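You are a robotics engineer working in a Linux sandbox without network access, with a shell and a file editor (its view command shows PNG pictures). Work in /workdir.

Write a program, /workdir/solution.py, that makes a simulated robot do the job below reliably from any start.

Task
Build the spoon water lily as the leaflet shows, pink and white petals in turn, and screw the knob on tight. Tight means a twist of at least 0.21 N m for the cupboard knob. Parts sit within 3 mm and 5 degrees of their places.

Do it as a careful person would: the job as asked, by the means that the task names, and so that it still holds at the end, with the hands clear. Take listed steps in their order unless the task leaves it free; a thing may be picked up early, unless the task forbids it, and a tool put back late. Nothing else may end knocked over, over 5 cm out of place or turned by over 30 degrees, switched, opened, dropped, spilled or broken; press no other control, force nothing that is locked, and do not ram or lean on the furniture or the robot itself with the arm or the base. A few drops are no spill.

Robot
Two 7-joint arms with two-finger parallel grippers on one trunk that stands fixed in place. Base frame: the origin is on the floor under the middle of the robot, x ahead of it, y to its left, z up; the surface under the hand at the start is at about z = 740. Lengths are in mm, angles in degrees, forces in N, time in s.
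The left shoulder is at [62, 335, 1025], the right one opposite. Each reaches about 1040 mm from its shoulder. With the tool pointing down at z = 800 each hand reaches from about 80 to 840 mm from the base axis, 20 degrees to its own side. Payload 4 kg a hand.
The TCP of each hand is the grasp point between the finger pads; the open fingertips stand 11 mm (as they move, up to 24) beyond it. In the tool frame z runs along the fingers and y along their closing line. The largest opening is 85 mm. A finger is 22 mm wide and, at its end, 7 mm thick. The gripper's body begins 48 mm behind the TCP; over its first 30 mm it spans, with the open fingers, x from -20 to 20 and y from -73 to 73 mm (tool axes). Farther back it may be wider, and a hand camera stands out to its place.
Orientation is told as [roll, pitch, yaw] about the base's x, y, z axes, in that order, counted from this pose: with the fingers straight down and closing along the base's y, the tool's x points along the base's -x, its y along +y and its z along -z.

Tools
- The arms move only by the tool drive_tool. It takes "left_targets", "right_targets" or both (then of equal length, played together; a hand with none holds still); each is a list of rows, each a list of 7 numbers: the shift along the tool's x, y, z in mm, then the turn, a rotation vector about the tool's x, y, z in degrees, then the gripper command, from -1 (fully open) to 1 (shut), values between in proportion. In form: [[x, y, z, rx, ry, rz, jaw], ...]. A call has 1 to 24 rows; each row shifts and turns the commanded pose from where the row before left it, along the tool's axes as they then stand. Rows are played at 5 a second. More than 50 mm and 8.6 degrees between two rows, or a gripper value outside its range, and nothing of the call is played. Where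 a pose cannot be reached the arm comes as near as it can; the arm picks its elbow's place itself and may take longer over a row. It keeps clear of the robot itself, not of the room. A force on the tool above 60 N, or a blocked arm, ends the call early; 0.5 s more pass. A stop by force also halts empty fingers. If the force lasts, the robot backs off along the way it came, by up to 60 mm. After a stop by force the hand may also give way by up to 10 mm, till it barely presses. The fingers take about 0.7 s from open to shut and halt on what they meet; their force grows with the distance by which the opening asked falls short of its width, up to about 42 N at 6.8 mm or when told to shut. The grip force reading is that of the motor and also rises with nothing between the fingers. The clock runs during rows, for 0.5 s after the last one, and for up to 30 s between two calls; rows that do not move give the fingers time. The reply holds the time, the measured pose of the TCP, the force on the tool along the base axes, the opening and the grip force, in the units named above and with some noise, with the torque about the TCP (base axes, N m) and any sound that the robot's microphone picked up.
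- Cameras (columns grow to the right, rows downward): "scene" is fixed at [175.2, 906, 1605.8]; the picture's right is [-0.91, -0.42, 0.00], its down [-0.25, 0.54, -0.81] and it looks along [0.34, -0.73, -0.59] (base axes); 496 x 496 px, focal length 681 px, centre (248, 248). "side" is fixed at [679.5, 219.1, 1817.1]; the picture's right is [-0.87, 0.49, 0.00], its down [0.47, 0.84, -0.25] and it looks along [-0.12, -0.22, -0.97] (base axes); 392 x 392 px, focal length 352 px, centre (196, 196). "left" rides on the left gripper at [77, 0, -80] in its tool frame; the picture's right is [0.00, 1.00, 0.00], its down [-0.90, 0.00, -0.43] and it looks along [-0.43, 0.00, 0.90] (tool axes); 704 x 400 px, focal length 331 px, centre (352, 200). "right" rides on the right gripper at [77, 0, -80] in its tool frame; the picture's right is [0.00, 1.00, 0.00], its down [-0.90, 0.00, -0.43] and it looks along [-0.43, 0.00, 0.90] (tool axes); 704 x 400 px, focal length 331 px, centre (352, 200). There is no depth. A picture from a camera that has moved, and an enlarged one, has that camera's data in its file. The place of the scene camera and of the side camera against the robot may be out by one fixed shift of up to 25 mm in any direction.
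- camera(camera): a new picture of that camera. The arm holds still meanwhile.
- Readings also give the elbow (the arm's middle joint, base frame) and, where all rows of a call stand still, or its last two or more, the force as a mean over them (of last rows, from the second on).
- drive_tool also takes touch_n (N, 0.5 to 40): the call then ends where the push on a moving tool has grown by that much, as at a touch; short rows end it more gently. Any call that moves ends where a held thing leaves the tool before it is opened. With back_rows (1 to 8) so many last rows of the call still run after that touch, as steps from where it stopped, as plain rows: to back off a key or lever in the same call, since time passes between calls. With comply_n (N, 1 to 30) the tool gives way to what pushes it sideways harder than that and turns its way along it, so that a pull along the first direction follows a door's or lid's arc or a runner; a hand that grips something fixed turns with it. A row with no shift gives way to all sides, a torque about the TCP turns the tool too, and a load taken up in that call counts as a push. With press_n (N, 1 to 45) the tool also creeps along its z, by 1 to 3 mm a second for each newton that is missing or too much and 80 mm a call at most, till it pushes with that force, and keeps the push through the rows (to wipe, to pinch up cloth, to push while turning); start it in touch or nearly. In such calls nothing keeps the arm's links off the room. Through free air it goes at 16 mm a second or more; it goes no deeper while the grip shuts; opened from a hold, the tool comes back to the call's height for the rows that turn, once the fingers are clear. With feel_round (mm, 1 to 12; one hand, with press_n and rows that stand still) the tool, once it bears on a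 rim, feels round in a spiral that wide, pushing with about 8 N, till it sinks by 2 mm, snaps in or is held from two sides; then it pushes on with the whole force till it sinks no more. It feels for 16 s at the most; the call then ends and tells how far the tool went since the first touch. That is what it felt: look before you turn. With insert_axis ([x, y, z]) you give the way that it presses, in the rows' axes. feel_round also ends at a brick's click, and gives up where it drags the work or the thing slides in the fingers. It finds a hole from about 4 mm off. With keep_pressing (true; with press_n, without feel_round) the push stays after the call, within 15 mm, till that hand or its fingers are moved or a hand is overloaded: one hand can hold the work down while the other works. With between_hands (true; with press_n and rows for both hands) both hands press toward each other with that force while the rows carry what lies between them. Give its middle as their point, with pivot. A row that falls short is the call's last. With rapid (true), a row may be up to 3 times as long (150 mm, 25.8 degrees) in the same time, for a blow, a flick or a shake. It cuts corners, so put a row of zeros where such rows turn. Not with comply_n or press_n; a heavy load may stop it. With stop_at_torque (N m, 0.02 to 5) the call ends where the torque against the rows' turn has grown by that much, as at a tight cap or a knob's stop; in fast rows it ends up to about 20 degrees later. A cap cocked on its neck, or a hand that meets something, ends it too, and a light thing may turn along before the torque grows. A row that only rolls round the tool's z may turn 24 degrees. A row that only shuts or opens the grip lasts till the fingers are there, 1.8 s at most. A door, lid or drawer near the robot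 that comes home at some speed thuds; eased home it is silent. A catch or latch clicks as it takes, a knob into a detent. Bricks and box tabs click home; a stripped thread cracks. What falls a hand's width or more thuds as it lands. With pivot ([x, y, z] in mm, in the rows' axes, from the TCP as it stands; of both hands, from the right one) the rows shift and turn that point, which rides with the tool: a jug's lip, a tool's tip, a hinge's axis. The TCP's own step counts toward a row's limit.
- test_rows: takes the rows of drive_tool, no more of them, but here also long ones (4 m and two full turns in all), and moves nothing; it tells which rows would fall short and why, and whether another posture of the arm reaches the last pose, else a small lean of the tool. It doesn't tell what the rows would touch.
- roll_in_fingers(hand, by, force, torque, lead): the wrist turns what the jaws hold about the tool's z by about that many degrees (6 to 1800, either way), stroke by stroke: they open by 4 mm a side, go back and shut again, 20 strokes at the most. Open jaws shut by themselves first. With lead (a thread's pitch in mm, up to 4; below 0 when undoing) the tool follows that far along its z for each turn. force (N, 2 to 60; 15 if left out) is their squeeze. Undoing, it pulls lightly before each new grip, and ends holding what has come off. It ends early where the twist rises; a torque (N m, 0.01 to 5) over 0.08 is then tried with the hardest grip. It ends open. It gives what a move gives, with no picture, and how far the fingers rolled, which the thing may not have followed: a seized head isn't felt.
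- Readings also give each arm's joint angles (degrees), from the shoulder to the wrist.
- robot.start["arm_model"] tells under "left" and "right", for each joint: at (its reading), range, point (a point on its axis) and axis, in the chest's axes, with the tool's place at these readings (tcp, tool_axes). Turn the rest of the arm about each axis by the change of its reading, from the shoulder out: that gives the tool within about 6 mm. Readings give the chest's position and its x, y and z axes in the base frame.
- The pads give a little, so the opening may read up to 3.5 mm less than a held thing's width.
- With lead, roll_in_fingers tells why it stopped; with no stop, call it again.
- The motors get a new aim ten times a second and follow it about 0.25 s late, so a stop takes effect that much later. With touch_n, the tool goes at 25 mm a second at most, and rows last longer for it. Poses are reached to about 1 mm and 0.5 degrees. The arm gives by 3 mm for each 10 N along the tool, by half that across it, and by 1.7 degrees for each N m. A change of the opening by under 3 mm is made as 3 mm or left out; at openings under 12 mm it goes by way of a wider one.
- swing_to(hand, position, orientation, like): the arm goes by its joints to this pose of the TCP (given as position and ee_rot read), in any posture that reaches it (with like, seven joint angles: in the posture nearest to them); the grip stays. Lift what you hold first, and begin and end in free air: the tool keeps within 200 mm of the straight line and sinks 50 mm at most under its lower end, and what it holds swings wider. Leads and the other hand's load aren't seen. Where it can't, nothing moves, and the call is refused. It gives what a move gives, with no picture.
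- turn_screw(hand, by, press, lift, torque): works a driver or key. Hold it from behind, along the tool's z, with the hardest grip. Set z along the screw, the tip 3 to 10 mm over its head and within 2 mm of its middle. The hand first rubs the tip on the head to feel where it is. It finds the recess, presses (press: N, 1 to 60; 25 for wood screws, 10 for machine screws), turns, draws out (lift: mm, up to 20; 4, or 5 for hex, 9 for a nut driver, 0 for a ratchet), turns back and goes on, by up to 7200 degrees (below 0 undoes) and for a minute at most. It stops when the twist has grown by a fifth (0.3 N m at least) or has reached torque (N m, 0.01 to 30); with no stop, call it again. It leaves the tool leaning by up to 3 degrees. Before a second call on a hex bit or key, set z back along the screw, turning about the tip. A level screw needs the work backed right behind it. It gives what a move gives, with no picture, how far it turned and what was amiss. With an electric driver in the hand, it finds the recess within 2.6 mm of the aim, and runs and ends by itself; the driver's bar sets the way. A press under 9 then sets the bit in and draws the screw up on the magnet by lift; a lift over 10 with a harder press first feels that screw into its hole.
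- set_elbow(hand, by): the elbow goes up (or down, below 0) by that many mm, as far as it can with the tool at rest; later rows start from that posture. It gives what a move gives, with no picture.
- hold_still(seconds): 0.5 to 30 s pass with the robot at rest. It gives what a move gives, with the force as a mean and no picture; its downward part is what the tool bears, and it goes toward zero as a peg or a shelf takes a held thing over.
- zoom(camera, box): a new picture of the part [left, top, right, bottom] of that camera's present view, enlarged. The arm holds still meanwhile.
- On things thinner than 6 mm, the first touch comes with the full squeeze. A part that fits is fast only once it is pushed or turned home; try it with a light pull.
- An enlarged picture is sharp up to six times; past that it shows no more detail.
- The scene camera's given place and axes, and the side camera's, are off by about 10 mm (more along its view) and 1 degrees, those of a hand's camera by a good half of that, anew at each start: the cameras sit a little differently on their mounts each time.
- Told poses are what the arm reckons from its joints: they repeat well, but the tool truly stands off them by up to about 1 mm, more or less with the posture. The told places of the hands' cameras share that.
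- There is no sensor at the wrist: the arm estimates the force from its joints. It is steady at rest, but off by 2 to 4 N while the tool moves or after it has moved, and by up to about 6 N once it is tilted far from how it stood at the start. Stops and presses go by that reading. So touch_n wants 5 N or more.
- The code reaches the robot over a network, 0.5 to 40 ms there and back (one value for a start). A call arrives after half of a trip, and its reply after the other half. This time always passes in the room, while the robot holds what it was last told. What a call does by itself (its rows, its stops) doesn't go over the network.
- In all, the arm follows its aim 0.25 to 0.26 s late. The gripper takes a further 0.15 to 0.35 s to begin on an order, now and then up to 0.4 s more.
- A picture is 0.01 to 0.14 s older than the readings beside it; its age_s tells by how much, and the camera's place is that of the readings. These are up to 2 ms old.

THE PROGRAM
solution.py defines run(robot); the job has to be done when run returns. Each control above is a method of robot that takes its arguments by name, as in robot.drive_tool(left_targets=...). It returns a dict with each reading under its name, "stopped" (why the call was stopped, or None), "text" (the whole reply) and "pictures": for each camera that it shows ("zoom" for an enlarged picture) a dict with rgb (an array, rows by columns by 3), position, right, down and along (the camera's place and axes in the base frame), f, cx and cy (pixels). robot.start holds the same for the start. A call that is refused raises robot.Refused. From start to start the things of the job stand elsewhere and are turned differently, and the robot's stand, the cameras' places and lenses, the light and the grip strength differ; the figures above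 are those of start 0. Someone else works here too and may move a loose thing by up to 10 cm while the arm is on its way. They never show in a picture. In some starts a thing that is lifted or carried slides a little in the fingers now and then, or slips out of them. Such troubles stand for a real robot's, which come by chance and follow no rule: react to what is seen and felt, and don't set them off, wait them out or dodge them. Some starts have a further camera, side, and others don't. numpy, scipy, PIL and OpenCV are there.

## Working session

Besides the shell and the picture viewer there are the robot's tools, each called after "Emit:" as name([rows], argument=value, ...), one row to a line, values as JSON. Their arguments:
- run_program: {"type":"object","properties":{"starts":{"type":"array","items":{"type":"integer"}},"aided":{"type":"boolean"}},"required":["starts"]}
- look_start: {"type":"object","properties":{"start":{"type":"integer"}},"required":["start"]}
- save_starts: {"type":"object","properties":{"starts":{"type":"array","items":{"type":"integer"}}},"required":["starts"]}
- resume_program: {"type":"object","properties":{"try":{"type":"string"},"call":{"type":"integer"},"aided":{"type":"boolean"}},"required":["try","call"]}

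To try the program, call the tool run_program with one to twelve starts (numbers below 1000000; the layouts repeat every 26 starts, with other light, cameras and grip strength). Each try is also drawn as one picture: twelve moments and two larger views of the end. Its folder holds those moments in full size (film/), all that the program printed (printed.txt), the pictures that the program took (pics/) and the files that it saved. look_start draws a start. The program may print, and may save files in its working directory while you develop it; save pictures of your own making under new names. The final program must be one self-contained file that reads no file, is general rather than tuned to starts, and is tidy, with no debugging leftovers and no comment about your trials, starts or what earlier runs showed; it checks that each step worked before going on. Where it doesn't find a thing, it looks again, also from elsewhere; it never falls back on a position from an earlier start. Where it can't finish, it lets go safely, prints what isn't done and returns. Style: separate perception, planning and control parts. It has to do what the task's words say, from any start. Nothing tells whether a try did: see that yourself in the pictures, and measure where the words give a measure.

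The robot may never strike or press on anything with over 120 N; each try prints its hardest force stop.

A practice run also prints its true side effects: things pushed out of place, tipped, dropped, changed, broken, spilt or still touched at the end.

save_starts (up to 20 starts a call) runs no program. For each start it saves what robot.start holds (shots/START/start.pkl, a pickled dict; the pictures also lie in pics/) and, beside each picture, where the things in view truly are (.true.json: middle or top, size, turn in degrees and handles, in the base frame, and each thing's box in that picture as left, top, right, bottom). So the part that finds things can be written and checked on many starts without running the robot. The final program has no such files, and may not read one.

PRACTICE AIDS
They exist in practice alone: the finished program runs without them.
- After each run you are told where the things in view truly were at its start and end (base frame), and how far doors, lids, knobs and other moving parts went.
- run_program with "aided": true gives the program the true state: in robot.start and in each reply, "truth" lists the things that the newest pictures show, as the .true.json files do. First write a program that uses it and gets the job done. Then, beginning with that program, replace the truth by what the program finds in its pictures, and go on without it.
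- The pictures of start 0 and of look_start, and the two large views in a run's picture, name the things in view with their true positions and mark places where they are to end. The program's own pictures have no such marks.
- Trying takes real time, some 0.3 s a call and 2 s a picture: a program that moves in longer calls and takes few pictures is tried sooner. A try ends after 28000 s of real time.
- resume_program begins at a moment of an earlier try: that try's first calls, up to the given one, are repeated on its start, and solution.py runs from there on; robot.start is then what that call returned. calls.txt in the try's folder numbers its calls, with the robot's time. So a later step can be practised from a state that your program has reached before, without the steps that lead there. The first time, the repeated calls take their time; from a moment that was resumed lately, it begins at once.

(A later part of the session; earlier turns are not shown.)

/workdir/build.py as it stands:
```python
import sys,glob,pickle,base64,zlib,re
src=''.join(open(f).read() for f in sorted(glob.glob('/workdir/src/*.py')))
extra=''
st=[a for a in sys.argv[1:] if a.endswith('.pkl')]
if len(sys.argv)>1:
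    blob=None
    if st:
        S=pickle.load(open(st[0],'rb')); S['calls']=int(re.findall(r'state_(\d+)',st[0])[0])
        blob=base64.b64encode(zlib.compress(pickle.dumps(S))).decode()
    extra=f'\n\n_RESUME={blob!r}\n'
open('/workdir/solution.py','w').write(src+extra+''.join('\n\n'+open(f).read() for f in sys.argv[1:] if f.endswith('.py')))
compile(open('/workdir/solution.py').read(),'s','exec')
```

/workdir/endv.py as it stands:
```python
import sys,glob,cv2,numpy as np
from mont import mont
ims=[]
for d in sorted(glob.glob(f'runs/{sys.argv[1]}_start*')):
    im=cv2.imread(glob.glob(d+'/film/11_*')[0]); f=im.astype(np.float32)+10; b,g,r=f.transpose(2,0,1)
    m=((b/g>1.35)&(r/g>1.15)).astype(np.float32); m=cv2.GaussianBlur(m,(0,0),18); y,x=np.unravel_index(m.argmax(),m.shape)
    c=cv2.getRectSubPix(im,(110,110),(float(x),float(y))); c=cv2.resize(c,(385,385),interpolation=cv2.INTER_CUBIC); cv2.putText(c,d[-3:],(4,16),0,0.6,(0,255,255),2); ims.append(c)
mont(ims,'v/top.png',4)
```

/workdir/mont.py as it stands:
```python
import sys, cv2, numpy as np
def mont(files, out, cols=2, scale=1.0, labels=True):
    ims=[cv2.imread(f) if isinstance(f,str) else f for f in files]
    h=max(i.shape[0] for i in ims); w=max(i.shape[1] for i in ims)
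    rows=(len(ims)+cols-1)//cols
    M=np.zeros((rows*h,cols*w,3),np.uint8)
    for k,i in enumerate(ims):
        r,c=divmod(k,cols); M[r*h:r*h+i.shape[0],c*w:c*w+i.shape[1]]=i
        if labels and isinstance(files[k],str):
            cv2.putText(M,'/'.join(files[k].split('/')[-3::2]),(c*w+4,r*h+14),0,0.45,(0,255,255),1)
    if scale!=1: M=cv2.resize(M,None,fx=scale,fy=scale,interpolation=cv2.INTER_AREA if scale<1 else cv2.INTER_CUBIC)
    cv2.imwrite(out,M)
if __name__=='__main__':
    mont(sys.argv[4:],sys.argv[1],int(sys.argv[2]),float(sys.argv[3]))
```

View /workdir/v/top.png

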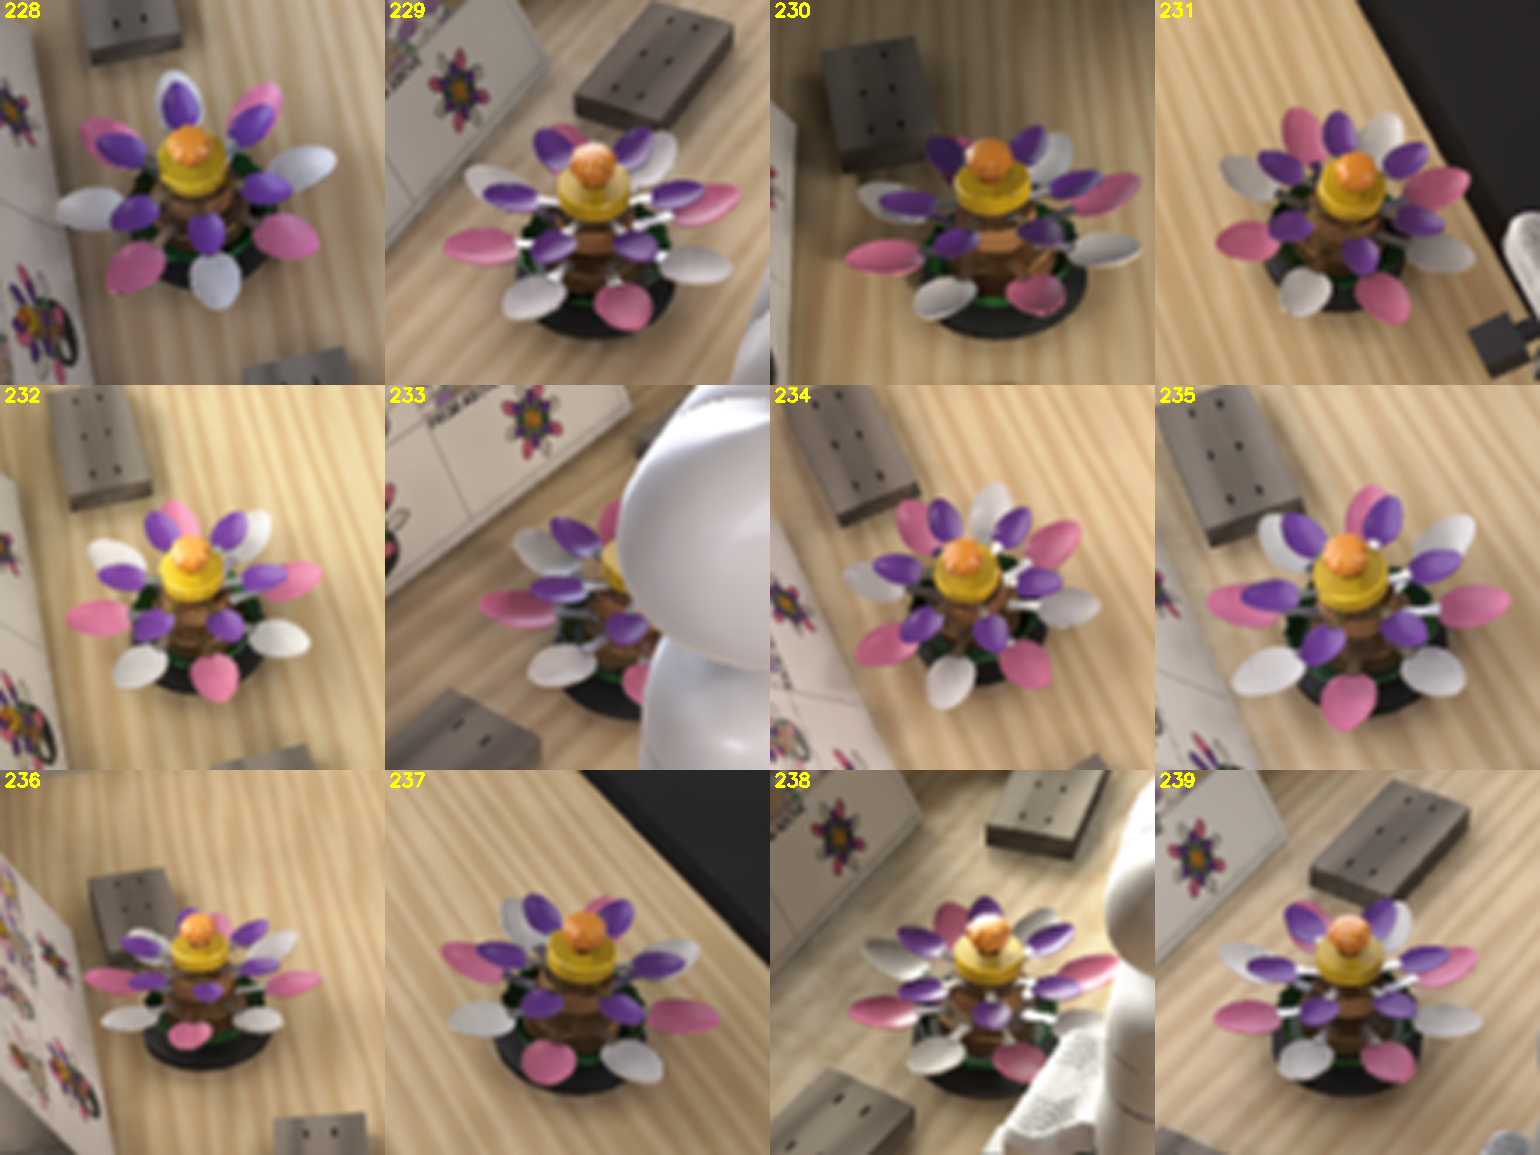

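```bash
cd /workdir; python build.py; cp solution.py good_068_clean.py; python build.py hooks.py
```

```text
(no output)
```

Emit:
run_program(starts=[240,241,242,243,244,245,246,247,248,249,250,252])

```text
start 240: the program ran to its end; ended at 1659 s after 1062 calls; force stops 0; side effects: none; picture: runs/069_start240/film.png
truly, at the start (base frame, mm): lily stand middle [622.0, 74.0, 795.0], turned -106.0 degrees; tart tin middle [520.0, -131.0, 748.0], turned 127.0 degrees; large hub middle [401.0, -381.0, 756.0], turned 82.0 degrees; soup spoon middle [400.0, 213.0, 743.0], turned 65.0 degrees; soup spoon middle [549.0, 336.0, 743.0], turned -129.0 degrees; soup spoon middle [777.0, 358.0, 743.0], turned -133.0 degrees; soup spoon middle [563.0, 504.0, 743.0], turned -179.0 degrees; soup spoon middle [682.0, 415.0, 767.0], turned 0.0 degrees; soup spoon middle [609.0, 195.0, 744.0], turned -6.0 degrees; soup spoon middle [453.0, 397.0, 743.0], turned 169.0 degrees; soup spoon middle [701.0, 546.0, 743.0], turned -101.0 degrees; small hub middle [606.0, -447.0, 761.0], turned -10.0 degrees; teaspoon middle [440.0, 94.0, 742.0], turned 143.0 degrees; teaspoon middle [715.0, -77.0, 742.0], turned 154.0 degrees; teaspoon middle [839.0, -236.0, 742.0], turned -22.0 degrees; teaspoon middle [631.0, -108.0, 742.0], turned 87.0 degrees
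truly, at the end (base frame, mm): lily stand middle [622.0, 74.0, 795.0], turned -106.0 degrees; tart tin middle [622.0, 75.0, 770.0], turned 170.0 degrees; large hub middle [623.0, 75.0, 780.0], turned 166.0 degrees; soup spoon middle [555.0, 91.0, 787.0], turned 166.0 degrees; soup spoon middle [658.0, 15.0, 787.0], turned -59.0 degrees; soup spoon middle [607.0, 7.0, 787.0], turned -104.0 degrees; soup spoon middle [587.0, 134.0, 787.0], turned 121.0 degrees; soup spoon middle [690.0, 58.0, 787.0], turned -14.0 degrees; soup spoon middle [682.0, 111.0, 787.0], turned 31.0 degrees; soup spoon middle [639.0, 142.0, 787.0], turned 76.0 degrees; soup spoon middle [563.0, 38.0, 787.0], turned -149.0 degrees; small hub middle [623.0, 74.0, 818.0], turned 136.0 degrees; teaspoon middle [635.0, 122.0, 817.0], turned 76.0 degrees; teaspoon middle [576.0, 62.0, 817.0], turned -164.0 degrees; teaspoon middle [670.0, 87.0, 817.0], turned 16.0 degrees; teaspoon middle [658.0, 41.0, 817.0], turned -44.0 degrees
[1059] The lily is built, and its knob is tightened with about 0.35 N m.

start 241: the program ran to its end; ended at 1956 s after 1267 calls; force stops 0; side effects: none; picture: runs/069_start241/film.png
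truly, at the start (base frame, mm): lily stand middle [639.0, 61.0, 795.0], turned -88.0 degrees; tart tin middle [398.0, 117.0, 748.0], turned 159.0 degrees; large hub middle [388.0, -333.0, 756.0], turned -131.0 degrees; soup spoon middle [632.0, 523.0, 743.0], turned 160.0 degrees; soup spoon middle [559.0, 419.0, 743.0], turned -89.0 degrees; soup spoon middle [432.0, 233.0, 743.0], turned 8.0 degrees; soup spoon middle [542.0, 279.0, 743.0], turned -90.0 degrees; soup spoon middle [686.0, 186.0, 743.0], turned 84.0 degrees; soup spoon middle [763.0, 420.0, 743.0], turned -79.0 degrees; soup spoon middle [682.0, 295.0, 767.0], turned 0.0 degrees; soup spoon middle [430.0, 431.0, 743.0], turned -38.0 degrees; small hub middle [528.0, -448.0, 761.0], turned 143.0 degrees; teaspoon middle [718.0, -345.0, 742.0], turned -75.0 degrees; teaspoon middle [579.0, -34.0, 742.0], turned -97.0 degrees; teaspoon middle [495.0, -289.0, 742.0], turned 73.0 degrees; teaspoon middle [510.0, -51.0, 742.0], turned 178.0 degrees
truly, at the end (base frame, mm): lily stand middle [638.0, 61.0, 795.0], turned -89.0 degrees; tart tin middle [639.0, 61.0, 770.0], turned -37.0 degrees; large hub middle [638.0, 61.0, 780.0], turned -47.0 degrees; soup spoon middle [590.0, 111.0, 787.0], turned 133.0 degrees; soup spoon middle [569.0, 63.0, 787.0], turned 178.0 degrees; soup spoon middle [588.0, 13.0, 787.0], turned -137.0 degrees; soup spoon middle [640.0, 130.0, 787.0], turned 88.0 degrees; soup spoon middle [689.0, 108.0, 787.0], turned 43.0 degrees; soup spoon middle [708.0, 59.0, 787.0], turned -2.0 degrees; soup spoon middle [686.0, 10.0, 787.0], turned -47.0 degrees; soup spoon middle [636.0, -9.0, 787.0], turned -92.0 degrees; small hub middle [638.0, 61.0, 818.0], turned -136.0 degrees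; teaspoon middle [674.0, 94.0, 817.0], turned 44.0 degrees; teaspoon middle [649.0, 14.0, 817.0], turned -76.0 degrees; teaspoon middle [603.0, 28.0, 817.0], turned -136.0 degrees; teaspoon middle [627.0, 108.0, 817.0], turned 104.0 degrees
[687] Trying again: there is less room round the pink spoon than it seemed.
[1265] The lily is built, and its knob is tightened with about 0.38 N m.

start 242: the program ran to its end; ended at 1956 s after 1316 calls; force stops 0; side effects: none; picture: runs/069_start242/film.png
truly, at the start (base frame, mm): lily stand middle [612.0, 20.0, 795.0], turned 176.0 degrees; tart tin middle [586.0, -238.0, 748.0], turned -85.0 degrees; large hub middle [560.0, -371.0, 756.0], turned 55.0 degrees; soup spoon middle [586.0, 405.0, 743.0], turned -145.0 degrees; soup spoon middle [628.0, 305.0, 767.0], turned 180.0 degrees; soup spoon middle [702.0, 498.0, 743.0], turned -47.0 degrees; soup spoon middle [635.0, 145.0, 743.0], turned -44.0 degrees; soup spoon middle [770.0, 156.0, 743.0], turned 124.0 degrees; soup spoon middle [735.0, 357.0, 743.0], turned -75.0 degrees; soup spoon middle [732.0, 245.0, 767.0], turned 0.0 degrees; soup spoon middle [886.0, 341.0, 743.0], turned -164.0 degrees; small hub middle [418.0, -166.0, 761.0], turned 73.0 degrees; teaspoon middle [682.0, -53.0, 742.0], turned -106.0 degrees; teaspoon middle [690.0, -446.0, 742.0], turned 98.0 degrees; teaspoon middle [810.0, -321.0, 742.0], turned -15.0 degrees; teaspoon middle [426.0, 27.0, 742.0], turned -54.0 degrees
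truly, at the end (base frame, mm): lily stand middle [612.0, 20.0, 795.0], turned 176.0 degrees; tart tin middle [612.0, 19.0, 770.0], turned -108.0 degrees; large hub middle [612.0, 20.0, 780.0], turned 47.0 degrees; soup spoon middle [543.0, 19.0, 787.0], turned -178.0 degrees; soup spoon middle [562.0, 69.0, 787.0], turned 137.0 degrees; soup spoon middle [682.0, 23.0, 787.0], turned 2.0 degrees; soup spoon middle [565.0, -30.0, 787.0], turned -133.0 degrees; soup spoon middle [610.0, 90.0, 787.0], turned 92.0 degrees; soup spoon middle [663.0, -27.0, 787.0], turned -43.0 degrees; soup spoon middle [615.0, -49.0, 787.0], turned -88.0 degrees; soup spoon middle [660.0, 71.0, 787.0], turned 47.0 degrees; small hub middle [613.0, 20.0, 818.0], turned 150.0 degrees; teaspoon middle [571.0, -5.0, 817.0], turned -150.0 degrees; teaspoon middle [655.0, -4.0, 817.0], turned -30.0 degrees; teaspoon middle [612.0, 68.0, 817.0], turned 90.0 degrees; teaspoon middle [655.0, 44.0, 817.0], turned 30.0 degrees
[156] Trying again: the large hub is no longer where it was.
[1314] The lily is built, and its knob is tightened with about 0.29 N m.

start 243: the program ran to its end; ended at 2047 s after 1288 calls; force stops 0; side effects: none; picture: runs/069_start243/film.png
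truly, at the start (base frame, mm): lily stand middle [490.0, -52.0, 795.0], turned 85.0 degrees; tart tin middle [563.0, -292.0, 748.0], turned -83.0 degrees; large hub middle [590.0, -421.0, 756.0], turned -101.0 degrees; soup spoon middle [818.0, 337.0, 743.0], turned -115.0 degrees; soup spoon middle [449.0, 360.0, 743.0], turned 109.0 degrees; soup spoon middle [413.0, 54.0, 743.0], turned 93.0 degrees; soup spoon middle [570.0, 183.0, 761.0], turned -47.0 degrees; soup spoon middle [661.0, 439.0, 743.0], turned -63.0 degrees; soup spoon middle [418.0, 309.0, 743.0], turned -53.0 degrees; soup spoon middle [675.0, 171.0, 743.0], turned 59.0 degrees; soup spoon middle [616.0, 74.0, 743.0], turned -43.0 degrees; small hub middle [539.0, -537.0, 761.0], turned -179.0 degrees; teaspoon middle [621.0, -54.0, 742.0], turned -18.0 degrees; teaspoon middle [554.0, -206.0, 742.0], turned 110.0 degrees; teaspoon middle [830.0, -432.0, 742.0], turned -115.0 degrees; teaspoon middle [926.0, -324.0, 742.0], turned -150.0 degrees
truly, at the end (base frame, mm): lily stand middle [491.0, -52.0, 795.0], turned 85.0 degrees; tart tin middle [490.0, -51.0, 770.0], turned -90.0 degrees; large hub middle [490.0, -51.0, 780.0], turned 74.0 degrees; soup spoon middle [423.0, -33.0, 787.0], turned 164.0 degrees; soup spoon middle [429.0, -85.0, 787.0], turned -151.0 degrees; soup spoon middle [509.0, 16.0, 787.0], turned 74.0 degrees; soup spoon middle [456.0, 10.0, 787.0], turned 119.0 degrees; soup spoon middle [557.0, -70.0, 787.0], turned -16.0 degrees; soup spoon middle [524.0, -112.0, 787.0], turned -61.0 degrees; soup spoon middle [471.0, -118.0, 787.0], turned -106.0 degrees; soup spoon middle [551.0, -17.0, 787.0], turned 29.0 degrees; small hub middle [490.0, -51.0, 818.0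], turned 164.0 degrees; teaspoon middle [526.0, -18.0, 817.0], turned 44.0 degrees; teaspoon middle [479.0, -4.0, 817.0], turned 104.0 degrees; teaspoon middle [537.0, -65.0, 817.0], turned -16.0 degrees; teaspoon middle [455.0, -85.0, 817.0], turned -136.0 degrees
[339] Trying again: the arm has no room to take the pink spoon so.
[949] Trying again: the arm has no room to take the teaspoon so.
[962] Trying again: there is less room round the teaspoon than it seemed.
[1287] The lily is built, and its knob is tightened with about 0.37 N m.

start 244: the program ran to its end; ended at 1820 s after 1191 calls; force stops 0; side effects: none; picture: runs/069_start244/film.png
truly, at the start (base frame, mm): lily stand middle [443.0, 15.0, 795.0], turned 157.0 degrees; tart tin middle [515.0, -272.0, 748.0], turned -93.0 degrees; large hub middle [536.0, -389.0, 756.0], turned -91.0 degrees; soup spoon middle [457.0, 303.0, 743.0], turned -3.0 degrees; soup spoon middle [712.0, 199.0, 743.0], turned 30.0 degrees; soup spoon middle [413.0, 195.0, 743.0], turned -167.0 degrees; soup spoon middle [594.0, -77.0, 743.0], turned -53.0 degrees; soup spoon middle [794.0, 366.0, 743.0], turned -146.0 degrees; soup spoon middle [545.0, 182.0, 743.0], turned 177.0 degrees; soup spoon middle [688.0, -2.0, 743.0], turned 104.0 degrees; soup spoon middle [600.0, 23.0, 743.0], turned 132.0 degrees; small hub middle [666.0, -455.0, 761.0], turned -153.0 degrees; teaspoon middle [694.0, -178.0, 742.0], turned 100.0 degrees; teaspoon middle [387.0, -413.0, 742.0], turned 180.0 degrees; teaspoon middle [830.0, -480.0, 742.0], turned 47.0 degrees; teaspoon middle [425.0, -109.0, 742.0], turned -40.0 degrees
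truly, at the end (base frame, mm): lily stand middle [443.0, 15.0, 795.0], turned 157.0 degrees; tart tin middle [443.0, 14.0, 770.0], turned -109.0 degrees; large hub middle [444.0, 14.0, 780.0], turned -89.0 degrees; soup spoon middle [513.0, 15.0, 787.0], turned 1.0 degrees; soup spoon middle [395.0, -36.0, 787.0], turned -134.0 degrees; soup spoon middle [374.0, 13.0, 787.0], turned -179.0 degrees; soup spoon middle [394.0, 63.0, 787.0], turned 136.0 degrees; soup spoon middle [444.0, -55.0, 787.0], turned -89.0 degrees; soup spoon middle [492.0, 64.0, 787.0], turned 46.0 degrees; soup spoon middle [443.0, 84.0, 787.0], turned 91.0 degrees; soup spoon middle [494.0, -34.0, 787.0], turned -44.0 degrees; small hub middle [444.0, 15.0, 818.0], turned -148.0 degrees; teaspoon middle [401.0, 38.0, 817.0], turned 152.0 degrees; teaspoon middle [402.0, -11.0, 817.0], turned -148.0 degrees; teaspoon middle [442.0, 64.0, 817.0], turned 92.0 degrees; teaspoon middle [487.0, -7.0, 817.0], turned -28.0 degrees
[531] Trying again: the arm has no room to take the pink spoon so.
[725] Trying again: the teaspoon has slipped out.
[727] Trying again: a move was stopped: stopped in row 1 (right hand): the held thing left the tool; the commanded p
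[1187] The lily is built, and its knob is tightened with about 0.38 N m.

start 245: the program ran to its end; ended at 2402 s after 1551 calls; force stops 0; side effects: none; picture: runs/069_start245/film.png
truly, at the start (base frame, mm): lily stand middle [746.0, 124.0, 795.0], turned 2.0 degrees; tart tin middle [600.0, -129.0, 748.0], turned 9.0 degrees; large hub middle [416.0, -201.0, 756.0], turned 19.0 degrees; soup spoon middle [510.0, 283.0, 743.0], turned -90.0 degrees; soup spoon middle [648.0, 141.0, 743.0], turned -89.0 degrees; soup spoon middle [546.0, 50.0, 743.0], turned 123.0 degrees; soup spoon middle [522.0, 392.0, 743.0], turned 129.0 degrees; soup spoon middle [779.0, 574.0, 743.0], turned -131.0 degrees; soup spoon middle [530.0, 160.0, 743.0], turned 176.0 degrees; soup spoon middle [588.0, 480.0, 743.0], turned 56.0 degrees; soup spoon middle [732.0, 235.0, 767.0], turned 0.0 degrees; small hub middle [852.0, -400.0, 761.0], turned 164.0 degrees; teaspoon middle [639.0, -307.0, 742.0], turned -34.0 degrees; teaspoon middle [712.0, -178.0, 760.0], turned -42.0 degrees; teaspoon middle [513.0, -41.0, 742.0], turned 33.0 degrees; teaspoon middle [754.0, 34.0, 742.0], turned -123.0 degrees
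truly, at the end (base frame, mm): lily stand middle [707.0, 148.0, 795.0], turned 0.0 degrees; tart tin middle [707.0, 147.0, 770.0], turned 46.0 degrees; large hub middle [707.0, 147.0, 780.0], turned 117.0 degrees; soup spoon middle [641.0, 168.0, 787.0], turned 162.0 degrees; soup spoon middle [739.0, 85.0, 787.0], turned -63.0 degrees; soup spoon middle [773.0, 126.0, 787.0], turned -18.0 degrees; soup spoon middle [645.0, 115.0, 787.0], turned -153.0 degrees; soup spoon middle [687.0, 81.0, 787.0], turned -108.0 degrees; soup spoon middle [676.0, 209.0, 787.0], turned 117.0 degrees; soup spoon middle [728.0, 213.0, 787.0], turned 72.0 degrees; soup spoon middle [769.0, 179.0, 787.0], turned 27.0 degrees; small hub middle [706.0, 147.0, 818.0], turned -108.0 degrees; teaspoon middle [754.0, 157.0, 817.0], turned 12.0 degrees; teaspoon middle [739.0, 111.0, 817.0], turned -48.0 degrees; teaspoon middle [721.0, 194.0, 817.0], turned 72.0 degrees; teaspoon middle [692.0, 101.0, 817.0], turned -108.0 degrees
[219] Trying again: a move was stopped: stopped in row 3 (left hand): the held thing left the tool; the commanded po
[607] Trying again: a move was stopped: stopped in row 3 (left hand): the held thing left the tool; the commanded po
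[1143] Trying again: there is less room round the teaspoon than it seemed.
[1548] The lily is built, and its knob is tightened with about 0.37 N m.

start 246: the program ran to its end; ended at 2082 s after 1357 calls; force stops 0; side effects: none; picture: runs/069_start246/film.png
truly, at the start (base frame, mm): lily stand middle [601.0, -194.0, 795.0], turned -3.0 degrees; tart tin middle [470.0, -384.0, 748.0], turned 10.0 degrees; large hub middle [440.0, -551.0, 756.0], turned 21.0 degrees; soup spoon middle [464.0, 234.0, 743.0], turned 164.0 degrees; soup spoon middle [664.0, -41.0, 743.0], turned -93.0 degrees; soup spoon middle [581.0, 181.0, 761.0], turned 2.0 degrees; soup spoon middle [364.0, 56.0, 743.0], turned -147.0 degrees; soup spoon middle [600.0, 69.0, 763.0], turned 51.0 degrees; soup spoon middle [842.0, 127.0, 743.0], turned 83.0 degrees; soup spoon middle [466.0, -131.0, 743.0], turned 78.0 degrees; soup spoon middle [767.0, 175.0, 743.0], turned 135.0 degrees; small hub middle [616.0, -539.0, 761.0], turned 148.0 degrees; teaspoon middle [761.0, -53.0, 742.0], turned 121.0 degrees; teaspoon middle [668.0, -359.0, 765.0], turned -176.0 degrees; teaspoon middle [672.0, -410.0, 765.0], turned -176.0 degrees; teaspoon middle [470.0, -260.0, 742.0], turned 128.0 degrees
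truly, at the end (base frame, mm): lily stand middle [601.0, -194.0, 795.0], turned -4.0 degrees; tart tin middle [602.0, -194.0, 770.0], turned -1.0 degrees; large hub middle [601.0, -193.0, 780.0], turned -1.0 degrees; soup spoon middle [553.0, -144.0, 787.0], turned 134.0 degrees; soup spoon middle [671.0, -194.0, 787.0], turned -1.0 degrees; soup spoon middle [551.0, -242.0, 787.0], turned -136.0 degrees; soup spoon middle [600.0, -263.0, 787.0], turned -91.0 degrees; soup spoon middle [651.0, -145.0, 787.0], turned 44.0 degrees; soup spoon middle [602.0, -124.0, 787.0], turned 89.0 degrees; soup spoon middle [649.0, -244.0, 787.0], turned -46.0 degrees; soup spoon middle [532.0, -192.0, 787.0], turned 179.0 degrees; small hub middle [602.0, -193.0, 818.0], turned -14.0 degrees; teaspoon middle [636.0, -158.0, 817.0], turned 46.0 degrees; teaspoon middle [649.0, -205.0, 817.0], turned -14.0 degrees; teaspoon middle [589.0, -146.0, 817.0], turned 106.0 degrees; teaspoon middle [555.0, -180.0, 817.0], turned 166.0 degrees
[330] Trying again: the white spoon is no longer where it was.
[1355] The lily is built, and its knob is tightened with about 0.32 N m.

start 247: the program ran to its end; ended at 2104 s after 1350 calls; force stops 0; side effects: none; picture: runs/069_start247/film.png
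truly, at the start (base frame, mm): lily stand middle [643.0, 11.0, 795.0], turned -98.0 degrees; tart tin middle [509.0, -223.0, 748.0], turned -92.0 degrees; large hub middle [604.0, -484.0, 756.0], turned -134.0 degrees; soup spoon middle [570.0, 334.0, 743.0], turned 91.0 degrees; soup spoon middle [759.0, 446.0, 743.0], turned 142.0 degrees; soup spoon middle [793.0, 280.0, 743.0], turned -173.0 degrees; soup spoon middle [481.0, 214.0, 743.0], turned 102.0 degrees; soup spoon middle [379.0, 101.0, 743.0], turned -67.0 degrees; soup spoon middle [502.0, 334.0, 743.0], turned 158.0 degrees; soup spoon middle [649.0, 118.0, 743.0], turned 17.0 degrees; soup spoon middle [750.0, -34.0, 743.0], turned 90.0 degrees; small hub middle [598.0, -369.0, 761.0], turned 56.0 degrees; teaspoon middle [481.0, -28.0, 742.0], turned -137.0 degrees; teaspoon middle [766.0, -389.0, 742.0], turned -73.0 degrees; teaspoon middle [604.0, -71.0, 742.0], turned -89.0 degrees; teaspoon middle [547.0, 71.0, 742.0], turned -119.0 degrees
truly, at the end (base frame, mm): lily stand middle [644.0, 11.0, 795.0], turned -100.0 degrees; tart tin middle [644.0, 11.0, 770.0], turned -63.0 degrees; large hub middle [643.0, 11.0, 780.0], turned -107.0 degrees; soup spoon middle [710.0, -10.0, 787.0], turned -17.0 degrees; soup spoon middle [676.0, -51.0, 787.0], turned -62.0 degrees; soup spoon middle [577.0, 31.0, 787.0], turned 163.0 degrees; soup spoon middle [582.0, -22.0, 787.0], turned -152.0 degrees; soup spoon middle [663.0, 78.0, 787.0], turned 73.0 degrees; soup spoon middle [611.0, 72.0, 787.0], turned 118.0 degrees; soup spoon middle [623.0, -56.0, 787.0], turned -107.0 degrees; soup spoon middle [705.0, 43.0, 787.0], turned 28.0 degrees; small hub middle [644.0, 12.0, 818.0], turned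 131.0 degrees; teaspoon middle [692.0, 21.0, 817.0], turned 11.0 degrees; teaspoon middle [612.0, 49.0, 817.0], turned 131.0 degrees; teaspoon middle [628.0, -34.0, 817.0], turned -108.0 degrees; teaspoon middle [596.0, 2.0, 817.0], turned -169.0 degrees
[446] Trying again: the pink spoon is no longer where it was.
[1005] Trying again: there is less room round the teaspoon than it seemed.
[1347] The lily is built, and its knob is tightened with about 0.30 N m.

start 248: the program ran to its end; ended at 2108 s after 1408 calls; force stops 0; side effects: none; picture: runs/069_start248/film.png
truly, at the start (base frame, mm): lily stand middle [611.0, -191.0, 795.0], turned 129.0 degrees; tart tin middle [515.0, -355.0, 748.0], turned -175.0 degrees; large hub middle [338.0, -235.0, 756.0], turned -53.0 degrees; soup spoon middle [500.0, 185.0, 743.0], turned 162.0 degrees; soup spoon middle [813.0, 307.0, 743.0], turned -180.0 degrees; soup spoon middle [581.0, -50.0, 743.0], turned -173.0 degrees; soup spoon middle [538.0, 112.0, 743.0], turned 26.0 degrees; soup spoon middle [374.0, 3.0, 743.0], turned 59.0 degrees; soup spoon middle [682.0, 155.0, 767.0], turned 0.0 degrees; soup spoon middle [860.0, 138.0, 743.0], turned 152.0 degrees; soup spoon middle [679.0, -10.0, 743.0], turned -160.0 degrees; small hub middle [692.0, -545.0, 761.0], turned 179.0 degrees; teaspoon middle [493.0, -198.0, 742.0], turned 120.0 degrees; teaspoon middle [761.0, -160.0, 742.0], turned -111.0 degrees; teaspoon middle [811.0, -397.0, 742.0], turned -19.0 degrees; teaspoon middle [540.0, -583.0, 742.0], turned 176.0 degrees
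truly, at the end (base frame, mm): lily stand middle [611.0, -191.0, 795.0], turned 129.0 degrees; tart tin middle [611.0, -192.0, 770.0], turned -149.0 degrees; large hub middle [611.0, -192.0, 780.0], turned -89.0 degrees; soup spoon middle [563.0, -242.0, 787.0], turned -134.0 degrees; soup spoon middle [542.0, -193.0, 787.0], turned -179.0 degrees; soup spoon middle [662.0, -240.0, 787.0], turned -44.0 degrees; soup spoon middle [681.0, -191.0, 787.0], turned 1.0 degrees; soup spoon middle [660.0, -142.0, 787.0], turned 46.0 degrees; soup spoon middle [610.0, -122.0, 787.0], turned 91.0 degrees; soup spoon middle [561.0, -144.0, 787.0], turned 136.0 degrees; soup spoon middle [613.0, -261.0, 787.0], turned -89.0 degrees; small hub middle [611.0, -191.0, 818.0], turned 16.0 degrees; teaspoon middle [599.0, -238.0, 817.0], turned -104.0 degrees; teaspoon middle [576.0, -157.0, 817.0], turned 136.0 degrees; teaspoon middle [564.0, -205.0, 817.0], turned -164.0 degrees; teaspoon middle [646.0, -225.0, 817.0], turned -44.0 degrees
[710] Trying again: the small hub has slipped out.
[712] Trying again: a move was stopped: stopped in row 1 (right hand): the held thing left the tool; the commanded p
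[822] Trying again: a move was stopped: stopped in row 3 (right hand): the held thing left the tool; the commanded p
[859] Trying again: a move was stopped: stopped in row 3 (right hand): the held thing left the tool; the commanded p
[1034] Trying again: a move was stopped: stopped in row 3 (right hand): the held thing left the tool; the commanded p
[1406] The lily is built, and its knob is tightened with about 0.43 N m.

start 249: the program ran to its end; ended at 2260 s after 1512 calls; force stops 0; side effects: none; picture: runs/069_start249/film.png
truly, at the start (base frame, mm): lily stand middle [390.0, 117.0, 795.0], turned 82.0 degrees; tart tin middle [536.0, -223.0, 748.0], turned -86.0 degrees; large hub middle [837.0, -414.0, 756.0], turned 179.0 degrees; soup spoon middle [519.0, 312.0, 743.0], turned 25.0 degrees; soup spoon middle [753.0, 395.0, 743.0], turned 167.0 degrees; soup spoon middle [693.0, 236.0, 743.0], turned -85.0 degrees; soup spoon middle [638.0, -67.0, 743.0], turned 19.0 degrees; soup spoon middle [687.0, 91.0, 743.0], turned -136.0 degrees; soup spoon middle [540.0, 415.0, 743.0], turned 175.0 degrees; soup spoon middle [785.0, 280.0, 743.0], turned 49.0 degrees; soup spoon middle [414.0, 275.0, 743.0], turned -1.0 degrees; small hub middle [533.0, -379.0, 761.0], turned 139.0 degrees; teaspoon middle [667.0, -411.0, 742.0], turned 120.0 degrees; teaspoon middle [587.0, 35.0, 742.0], turned 160.0 degrees; teaspoon middle [400.0, -337.0, 742.0], turned -70.0 degrees; teaspoon middle [721.0, -129.0, 760.0], turned -164.0 degrees
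truly, at the end (base frame, mm): lily stand middle [338.0, 134.0, 795.0], turned 81.0 degrees; tart tin middle [338.0, 135.0, 770.0], turned -91.0 degrees; large hub middle [337.0, 135.0, 780.0], turned 164.0 degrees; soup spoon middle [372.0, 75.0, 787.0], turned -61.0 degrees; soup spoon middle [356.0, 202.0, 787.0], turned 74.0 degrees; soup spoon middle [398.0, 170.0, 787.0], turned 29.0 degrees; soup spoon middle [270.0, 154.0, 787.0], turned 164.0 degrees; soup spoon middle [277.0, 101.0, 787.0], turned -151.0 degrees; soup spoon middle [319.0, 68.0, 787.0], turned -106.0 degrees; soup spoon middle [303.0, 195.0, 787.0], turned 119.0 degrees; soup spoon middle [404.0, 116.0, 787.0], turned -16.0 degrees; small hub middle [338.0, 135.0, 818.0], turned 119.0 degrees; teaspoon middle [386.0, 133.0, 817.0], turned -1.0 degrees; teaspoon middle [312.0, 94.0, 817.0], turned -121.0 degrees; teaspoon middle [289.0, 137.0, 817.0], turned 179.0 degrees; teaspoon middle [314.0, 178.0, 817.0], turned 119.0 degrees
[392] Trying again: a move was stopped: stopped in row 3 (left hand): the held thing left the tool; the commanded po
[433] Trying again: a swing was stopped: stopped (left hand): the held thing left the tool; the commanded pose is no
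[600] Trying again: there is less room round the white spoon than it seemed.
[647] Trying again: there is less room round the white spoon than it seemed.
[916] Trying again: a swing was stopped: stopped (right hand): the held thing left the tool; the commanded pose is n
[994] Trying again: a swing was stopped: stopped (right hand): the held thing left the tool; the commanded pose is n
[1510] The lily is built, and its knob is tightened with about 0.30 N m.

start 250: the program ran to its end; ended at 1844 s after 1221 calls; force stops 0; side effects: none; picture: runs/069_start250/film.png
truly, at the start (base frame, mm): lily stand middle [654.0, -153.0, 795.0], turned 96.0 degrees; tart tin middle [470.0, -207.0, 748.0], turned -179.0 degrees; large hub middle [525.0, -450.0, 756.0], turned -90.0 degrees; soup spoon middle [828.0, 166.0, 743.0], turned 123.0 degrees; soup spoon middle [329.0, 172.0, 743.0], turned 30.0 degrees; soup spoon middle [616.0, 120.0, 760.0], turned -9.0 degrees; soup spoon middle [436.0, -18.0, 743.0], turned -83.0 degrees; soup spoon middle [756.0, 299.0, 743.0], turned 65.0 degrees; soup spoon middle [474.0, 267.0, 743.0], turned -117.0 degrees; soup spoon middle [506.0, -15.0, 743.0], turned -23.0 degrees; soup spoon middle [473.0, 99.0, 743.0], turned 60.0 degrees; small hub middle [427.0, -352.0, 761.0], turned -42.0 degrees; teaspoon middle [615.0, 38.0, 742.0], turned -44.0 degrees; teaspoon middle [507.0, -357.0, 742.0], turned 40.0 degrees; teaspoon middle [663.0, -436.0, 742.0], turned 3.0 degrees; teaspoon middle [691.0, -293.0, 761.0], turned -146.0 degrees
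truly, at the end (base frame, mm): lily stand middle [654.0, -153.0, 795.0], turned 96.0 degrees; tart tin middle [654.0, -153.0, 770.0], turned -167.0 degrees; large hub middle [654.0, -154.0, 780.0], turned -90.0 degrees; soup spoon middle [604.0, -105.0, 787.0], turned 135.0 degrees; soup spoon middle [654.0, -85.0, 787.0], turned 90.0 degrees; soup spoon middle [703.0, -203.0, 787.0], turned -45.0 degrees; soup spoon middle [723.0, -154.0, 787.0], turned 0.0 degrees; soup spoon middle [605.0, -204.0, 787.0], turned -135.0 degrees; soup spoon middle [584.0, -155.0, 787.0], turned -180.0 degrees; soup spoon middle [703.0, -105.0, 787.0], turned 45.0 degrees; soup spoon middle [654.0, -224.0, 787.0], turned -90.0 degrees; small hub middle [653.0, -154.0, 818.0], turned 15.0 degrees; teaspoon middle [666.0, -107.0, 817.0], turned 75.0 degrees; teaspoon middle [688.0, -188.0, 817.0], turned -45.0 degrees; teaspoon middle [618.0, -120.0, 817.0], turned 135.0 degrees; teaspoon middle [700.0, -141.0, 817.0], turned 15.0 degrees
[1218] The lily is built, and its knob is tightened with about 0.36 N m.

start 252: the program ran to its end; ended at 1821 s after 1242 calls; force stops 0; side effects: none; picture: runs/069_start252/film.png
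truly, at the start (base frame, mm): lily stand middle [553.0, 46.0, 795.0], turned 86.0 degrees; tart tin middle [572.0, -273.0, 748.0], turned -93.0 degrees; large hub middle [420.0, -391.0, 756.0], turned -37.0 degrees; soup spoon middle [558.0, 204.0, 743.0], turned 4.0 degrees; soup spoon middle [834.0, 352.0, 743.0], turned -101.0 degrees; soup spoon middle [631.0, 287.0, 767.0], turned 172.0 degrees; soup spoon middle [788.0, -131.0, 743.0], turned 122.0 degrees; soup spoon middle [475.0, 236.0, 743.0], turned 77.0 degrees; soup spoon middle [650.0, 356.0, 763.0], turned 23.0 degrees; soup spoon middle [684.0, 498.0, 743.0], turned -78.0 degrees; soup spoon middle [737.0, 117.0, 743.0], turned -41.0 degrees; small hub middle [601.0, -454.0, 761.0], turned 6.0 degrees; teaspoon middle [710.0, -227.0, 765.0], turned -176.0 degrees; teaspoon middle [539.0, -175.0, 742.0], turned 10.0 degrees; teaspoon middle [675.0, -109.0, 742.0], turned 97.0 degrees; teaspoon middle [810.0, -482.0, 742.0], turned 44.0 degrees
truly, at the end (base frame, mm): lily stand middle [552.0, 46.0, 795.0], turned 85.0 degrees; tart tin middle [553.0, 46.0, 770.0], turned -110.0 degrees; large hub middle [553.0, 46.0, 780.0], turned -167.0 degrees; soup spoon middle [516.0, -13.0, 787.0], turned -122.0 degrees; soup spoon middle [537.0, 114.0, 787.0], turned 103.0 degrees; soup spoon middle [494.0, 84.0, 787.0], turned 148.0 degrees; soup spoon middle [621.0, 62.0, 787.0], turned 13.0 degrees; soup spoon middle [590.0, 105.0, 787.0], turned 58.0 degrees; soup spoon middle [485.0, 30.0, 787.0], turned -167.0 degrees; soup spoon middle [612.0, 9.0, 787.0], turned -32.0 degrees; soup spoon middle [569.0, -21.0, 787.0], turned -77.0 degrees; small hub middle [553.0, 47.0, 818.0], turned 177.0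 degrees; teaspoon middle [575.0, 4.0, 817.0], turned -63.0 degrees; teaspoon middle [527.0, 6.0, 817.0], turned -123.0 degrees; teaspoon middle [531.0, 90.0, 817.0], turned 117.0 degrees; teaspoon middle [579.0, 88.0, 817.0], turned 57.0 degrees
[335] Trying again: a move was stopped: stopped in row 3 (left hand): the held thing left the tool; the commanded po
[1240] The lily is built, and its knob is tightened with about 0.29 N m.
```

```bash
cd /workdir && python endv.py 069 && python build.py && cmp solution.py good_068_clean.py; wc -l solution.py; awk 'length>120' solution.py | wc -l; grep -n -i "hook\|pickle\|open(\|truth\|debug\|TODO\|start [0-9]" solution.py | head -30
```

```text
2715 solution.py
0
931:        """How far points are from the space along the walls in which hooks and rails may hang."""
```

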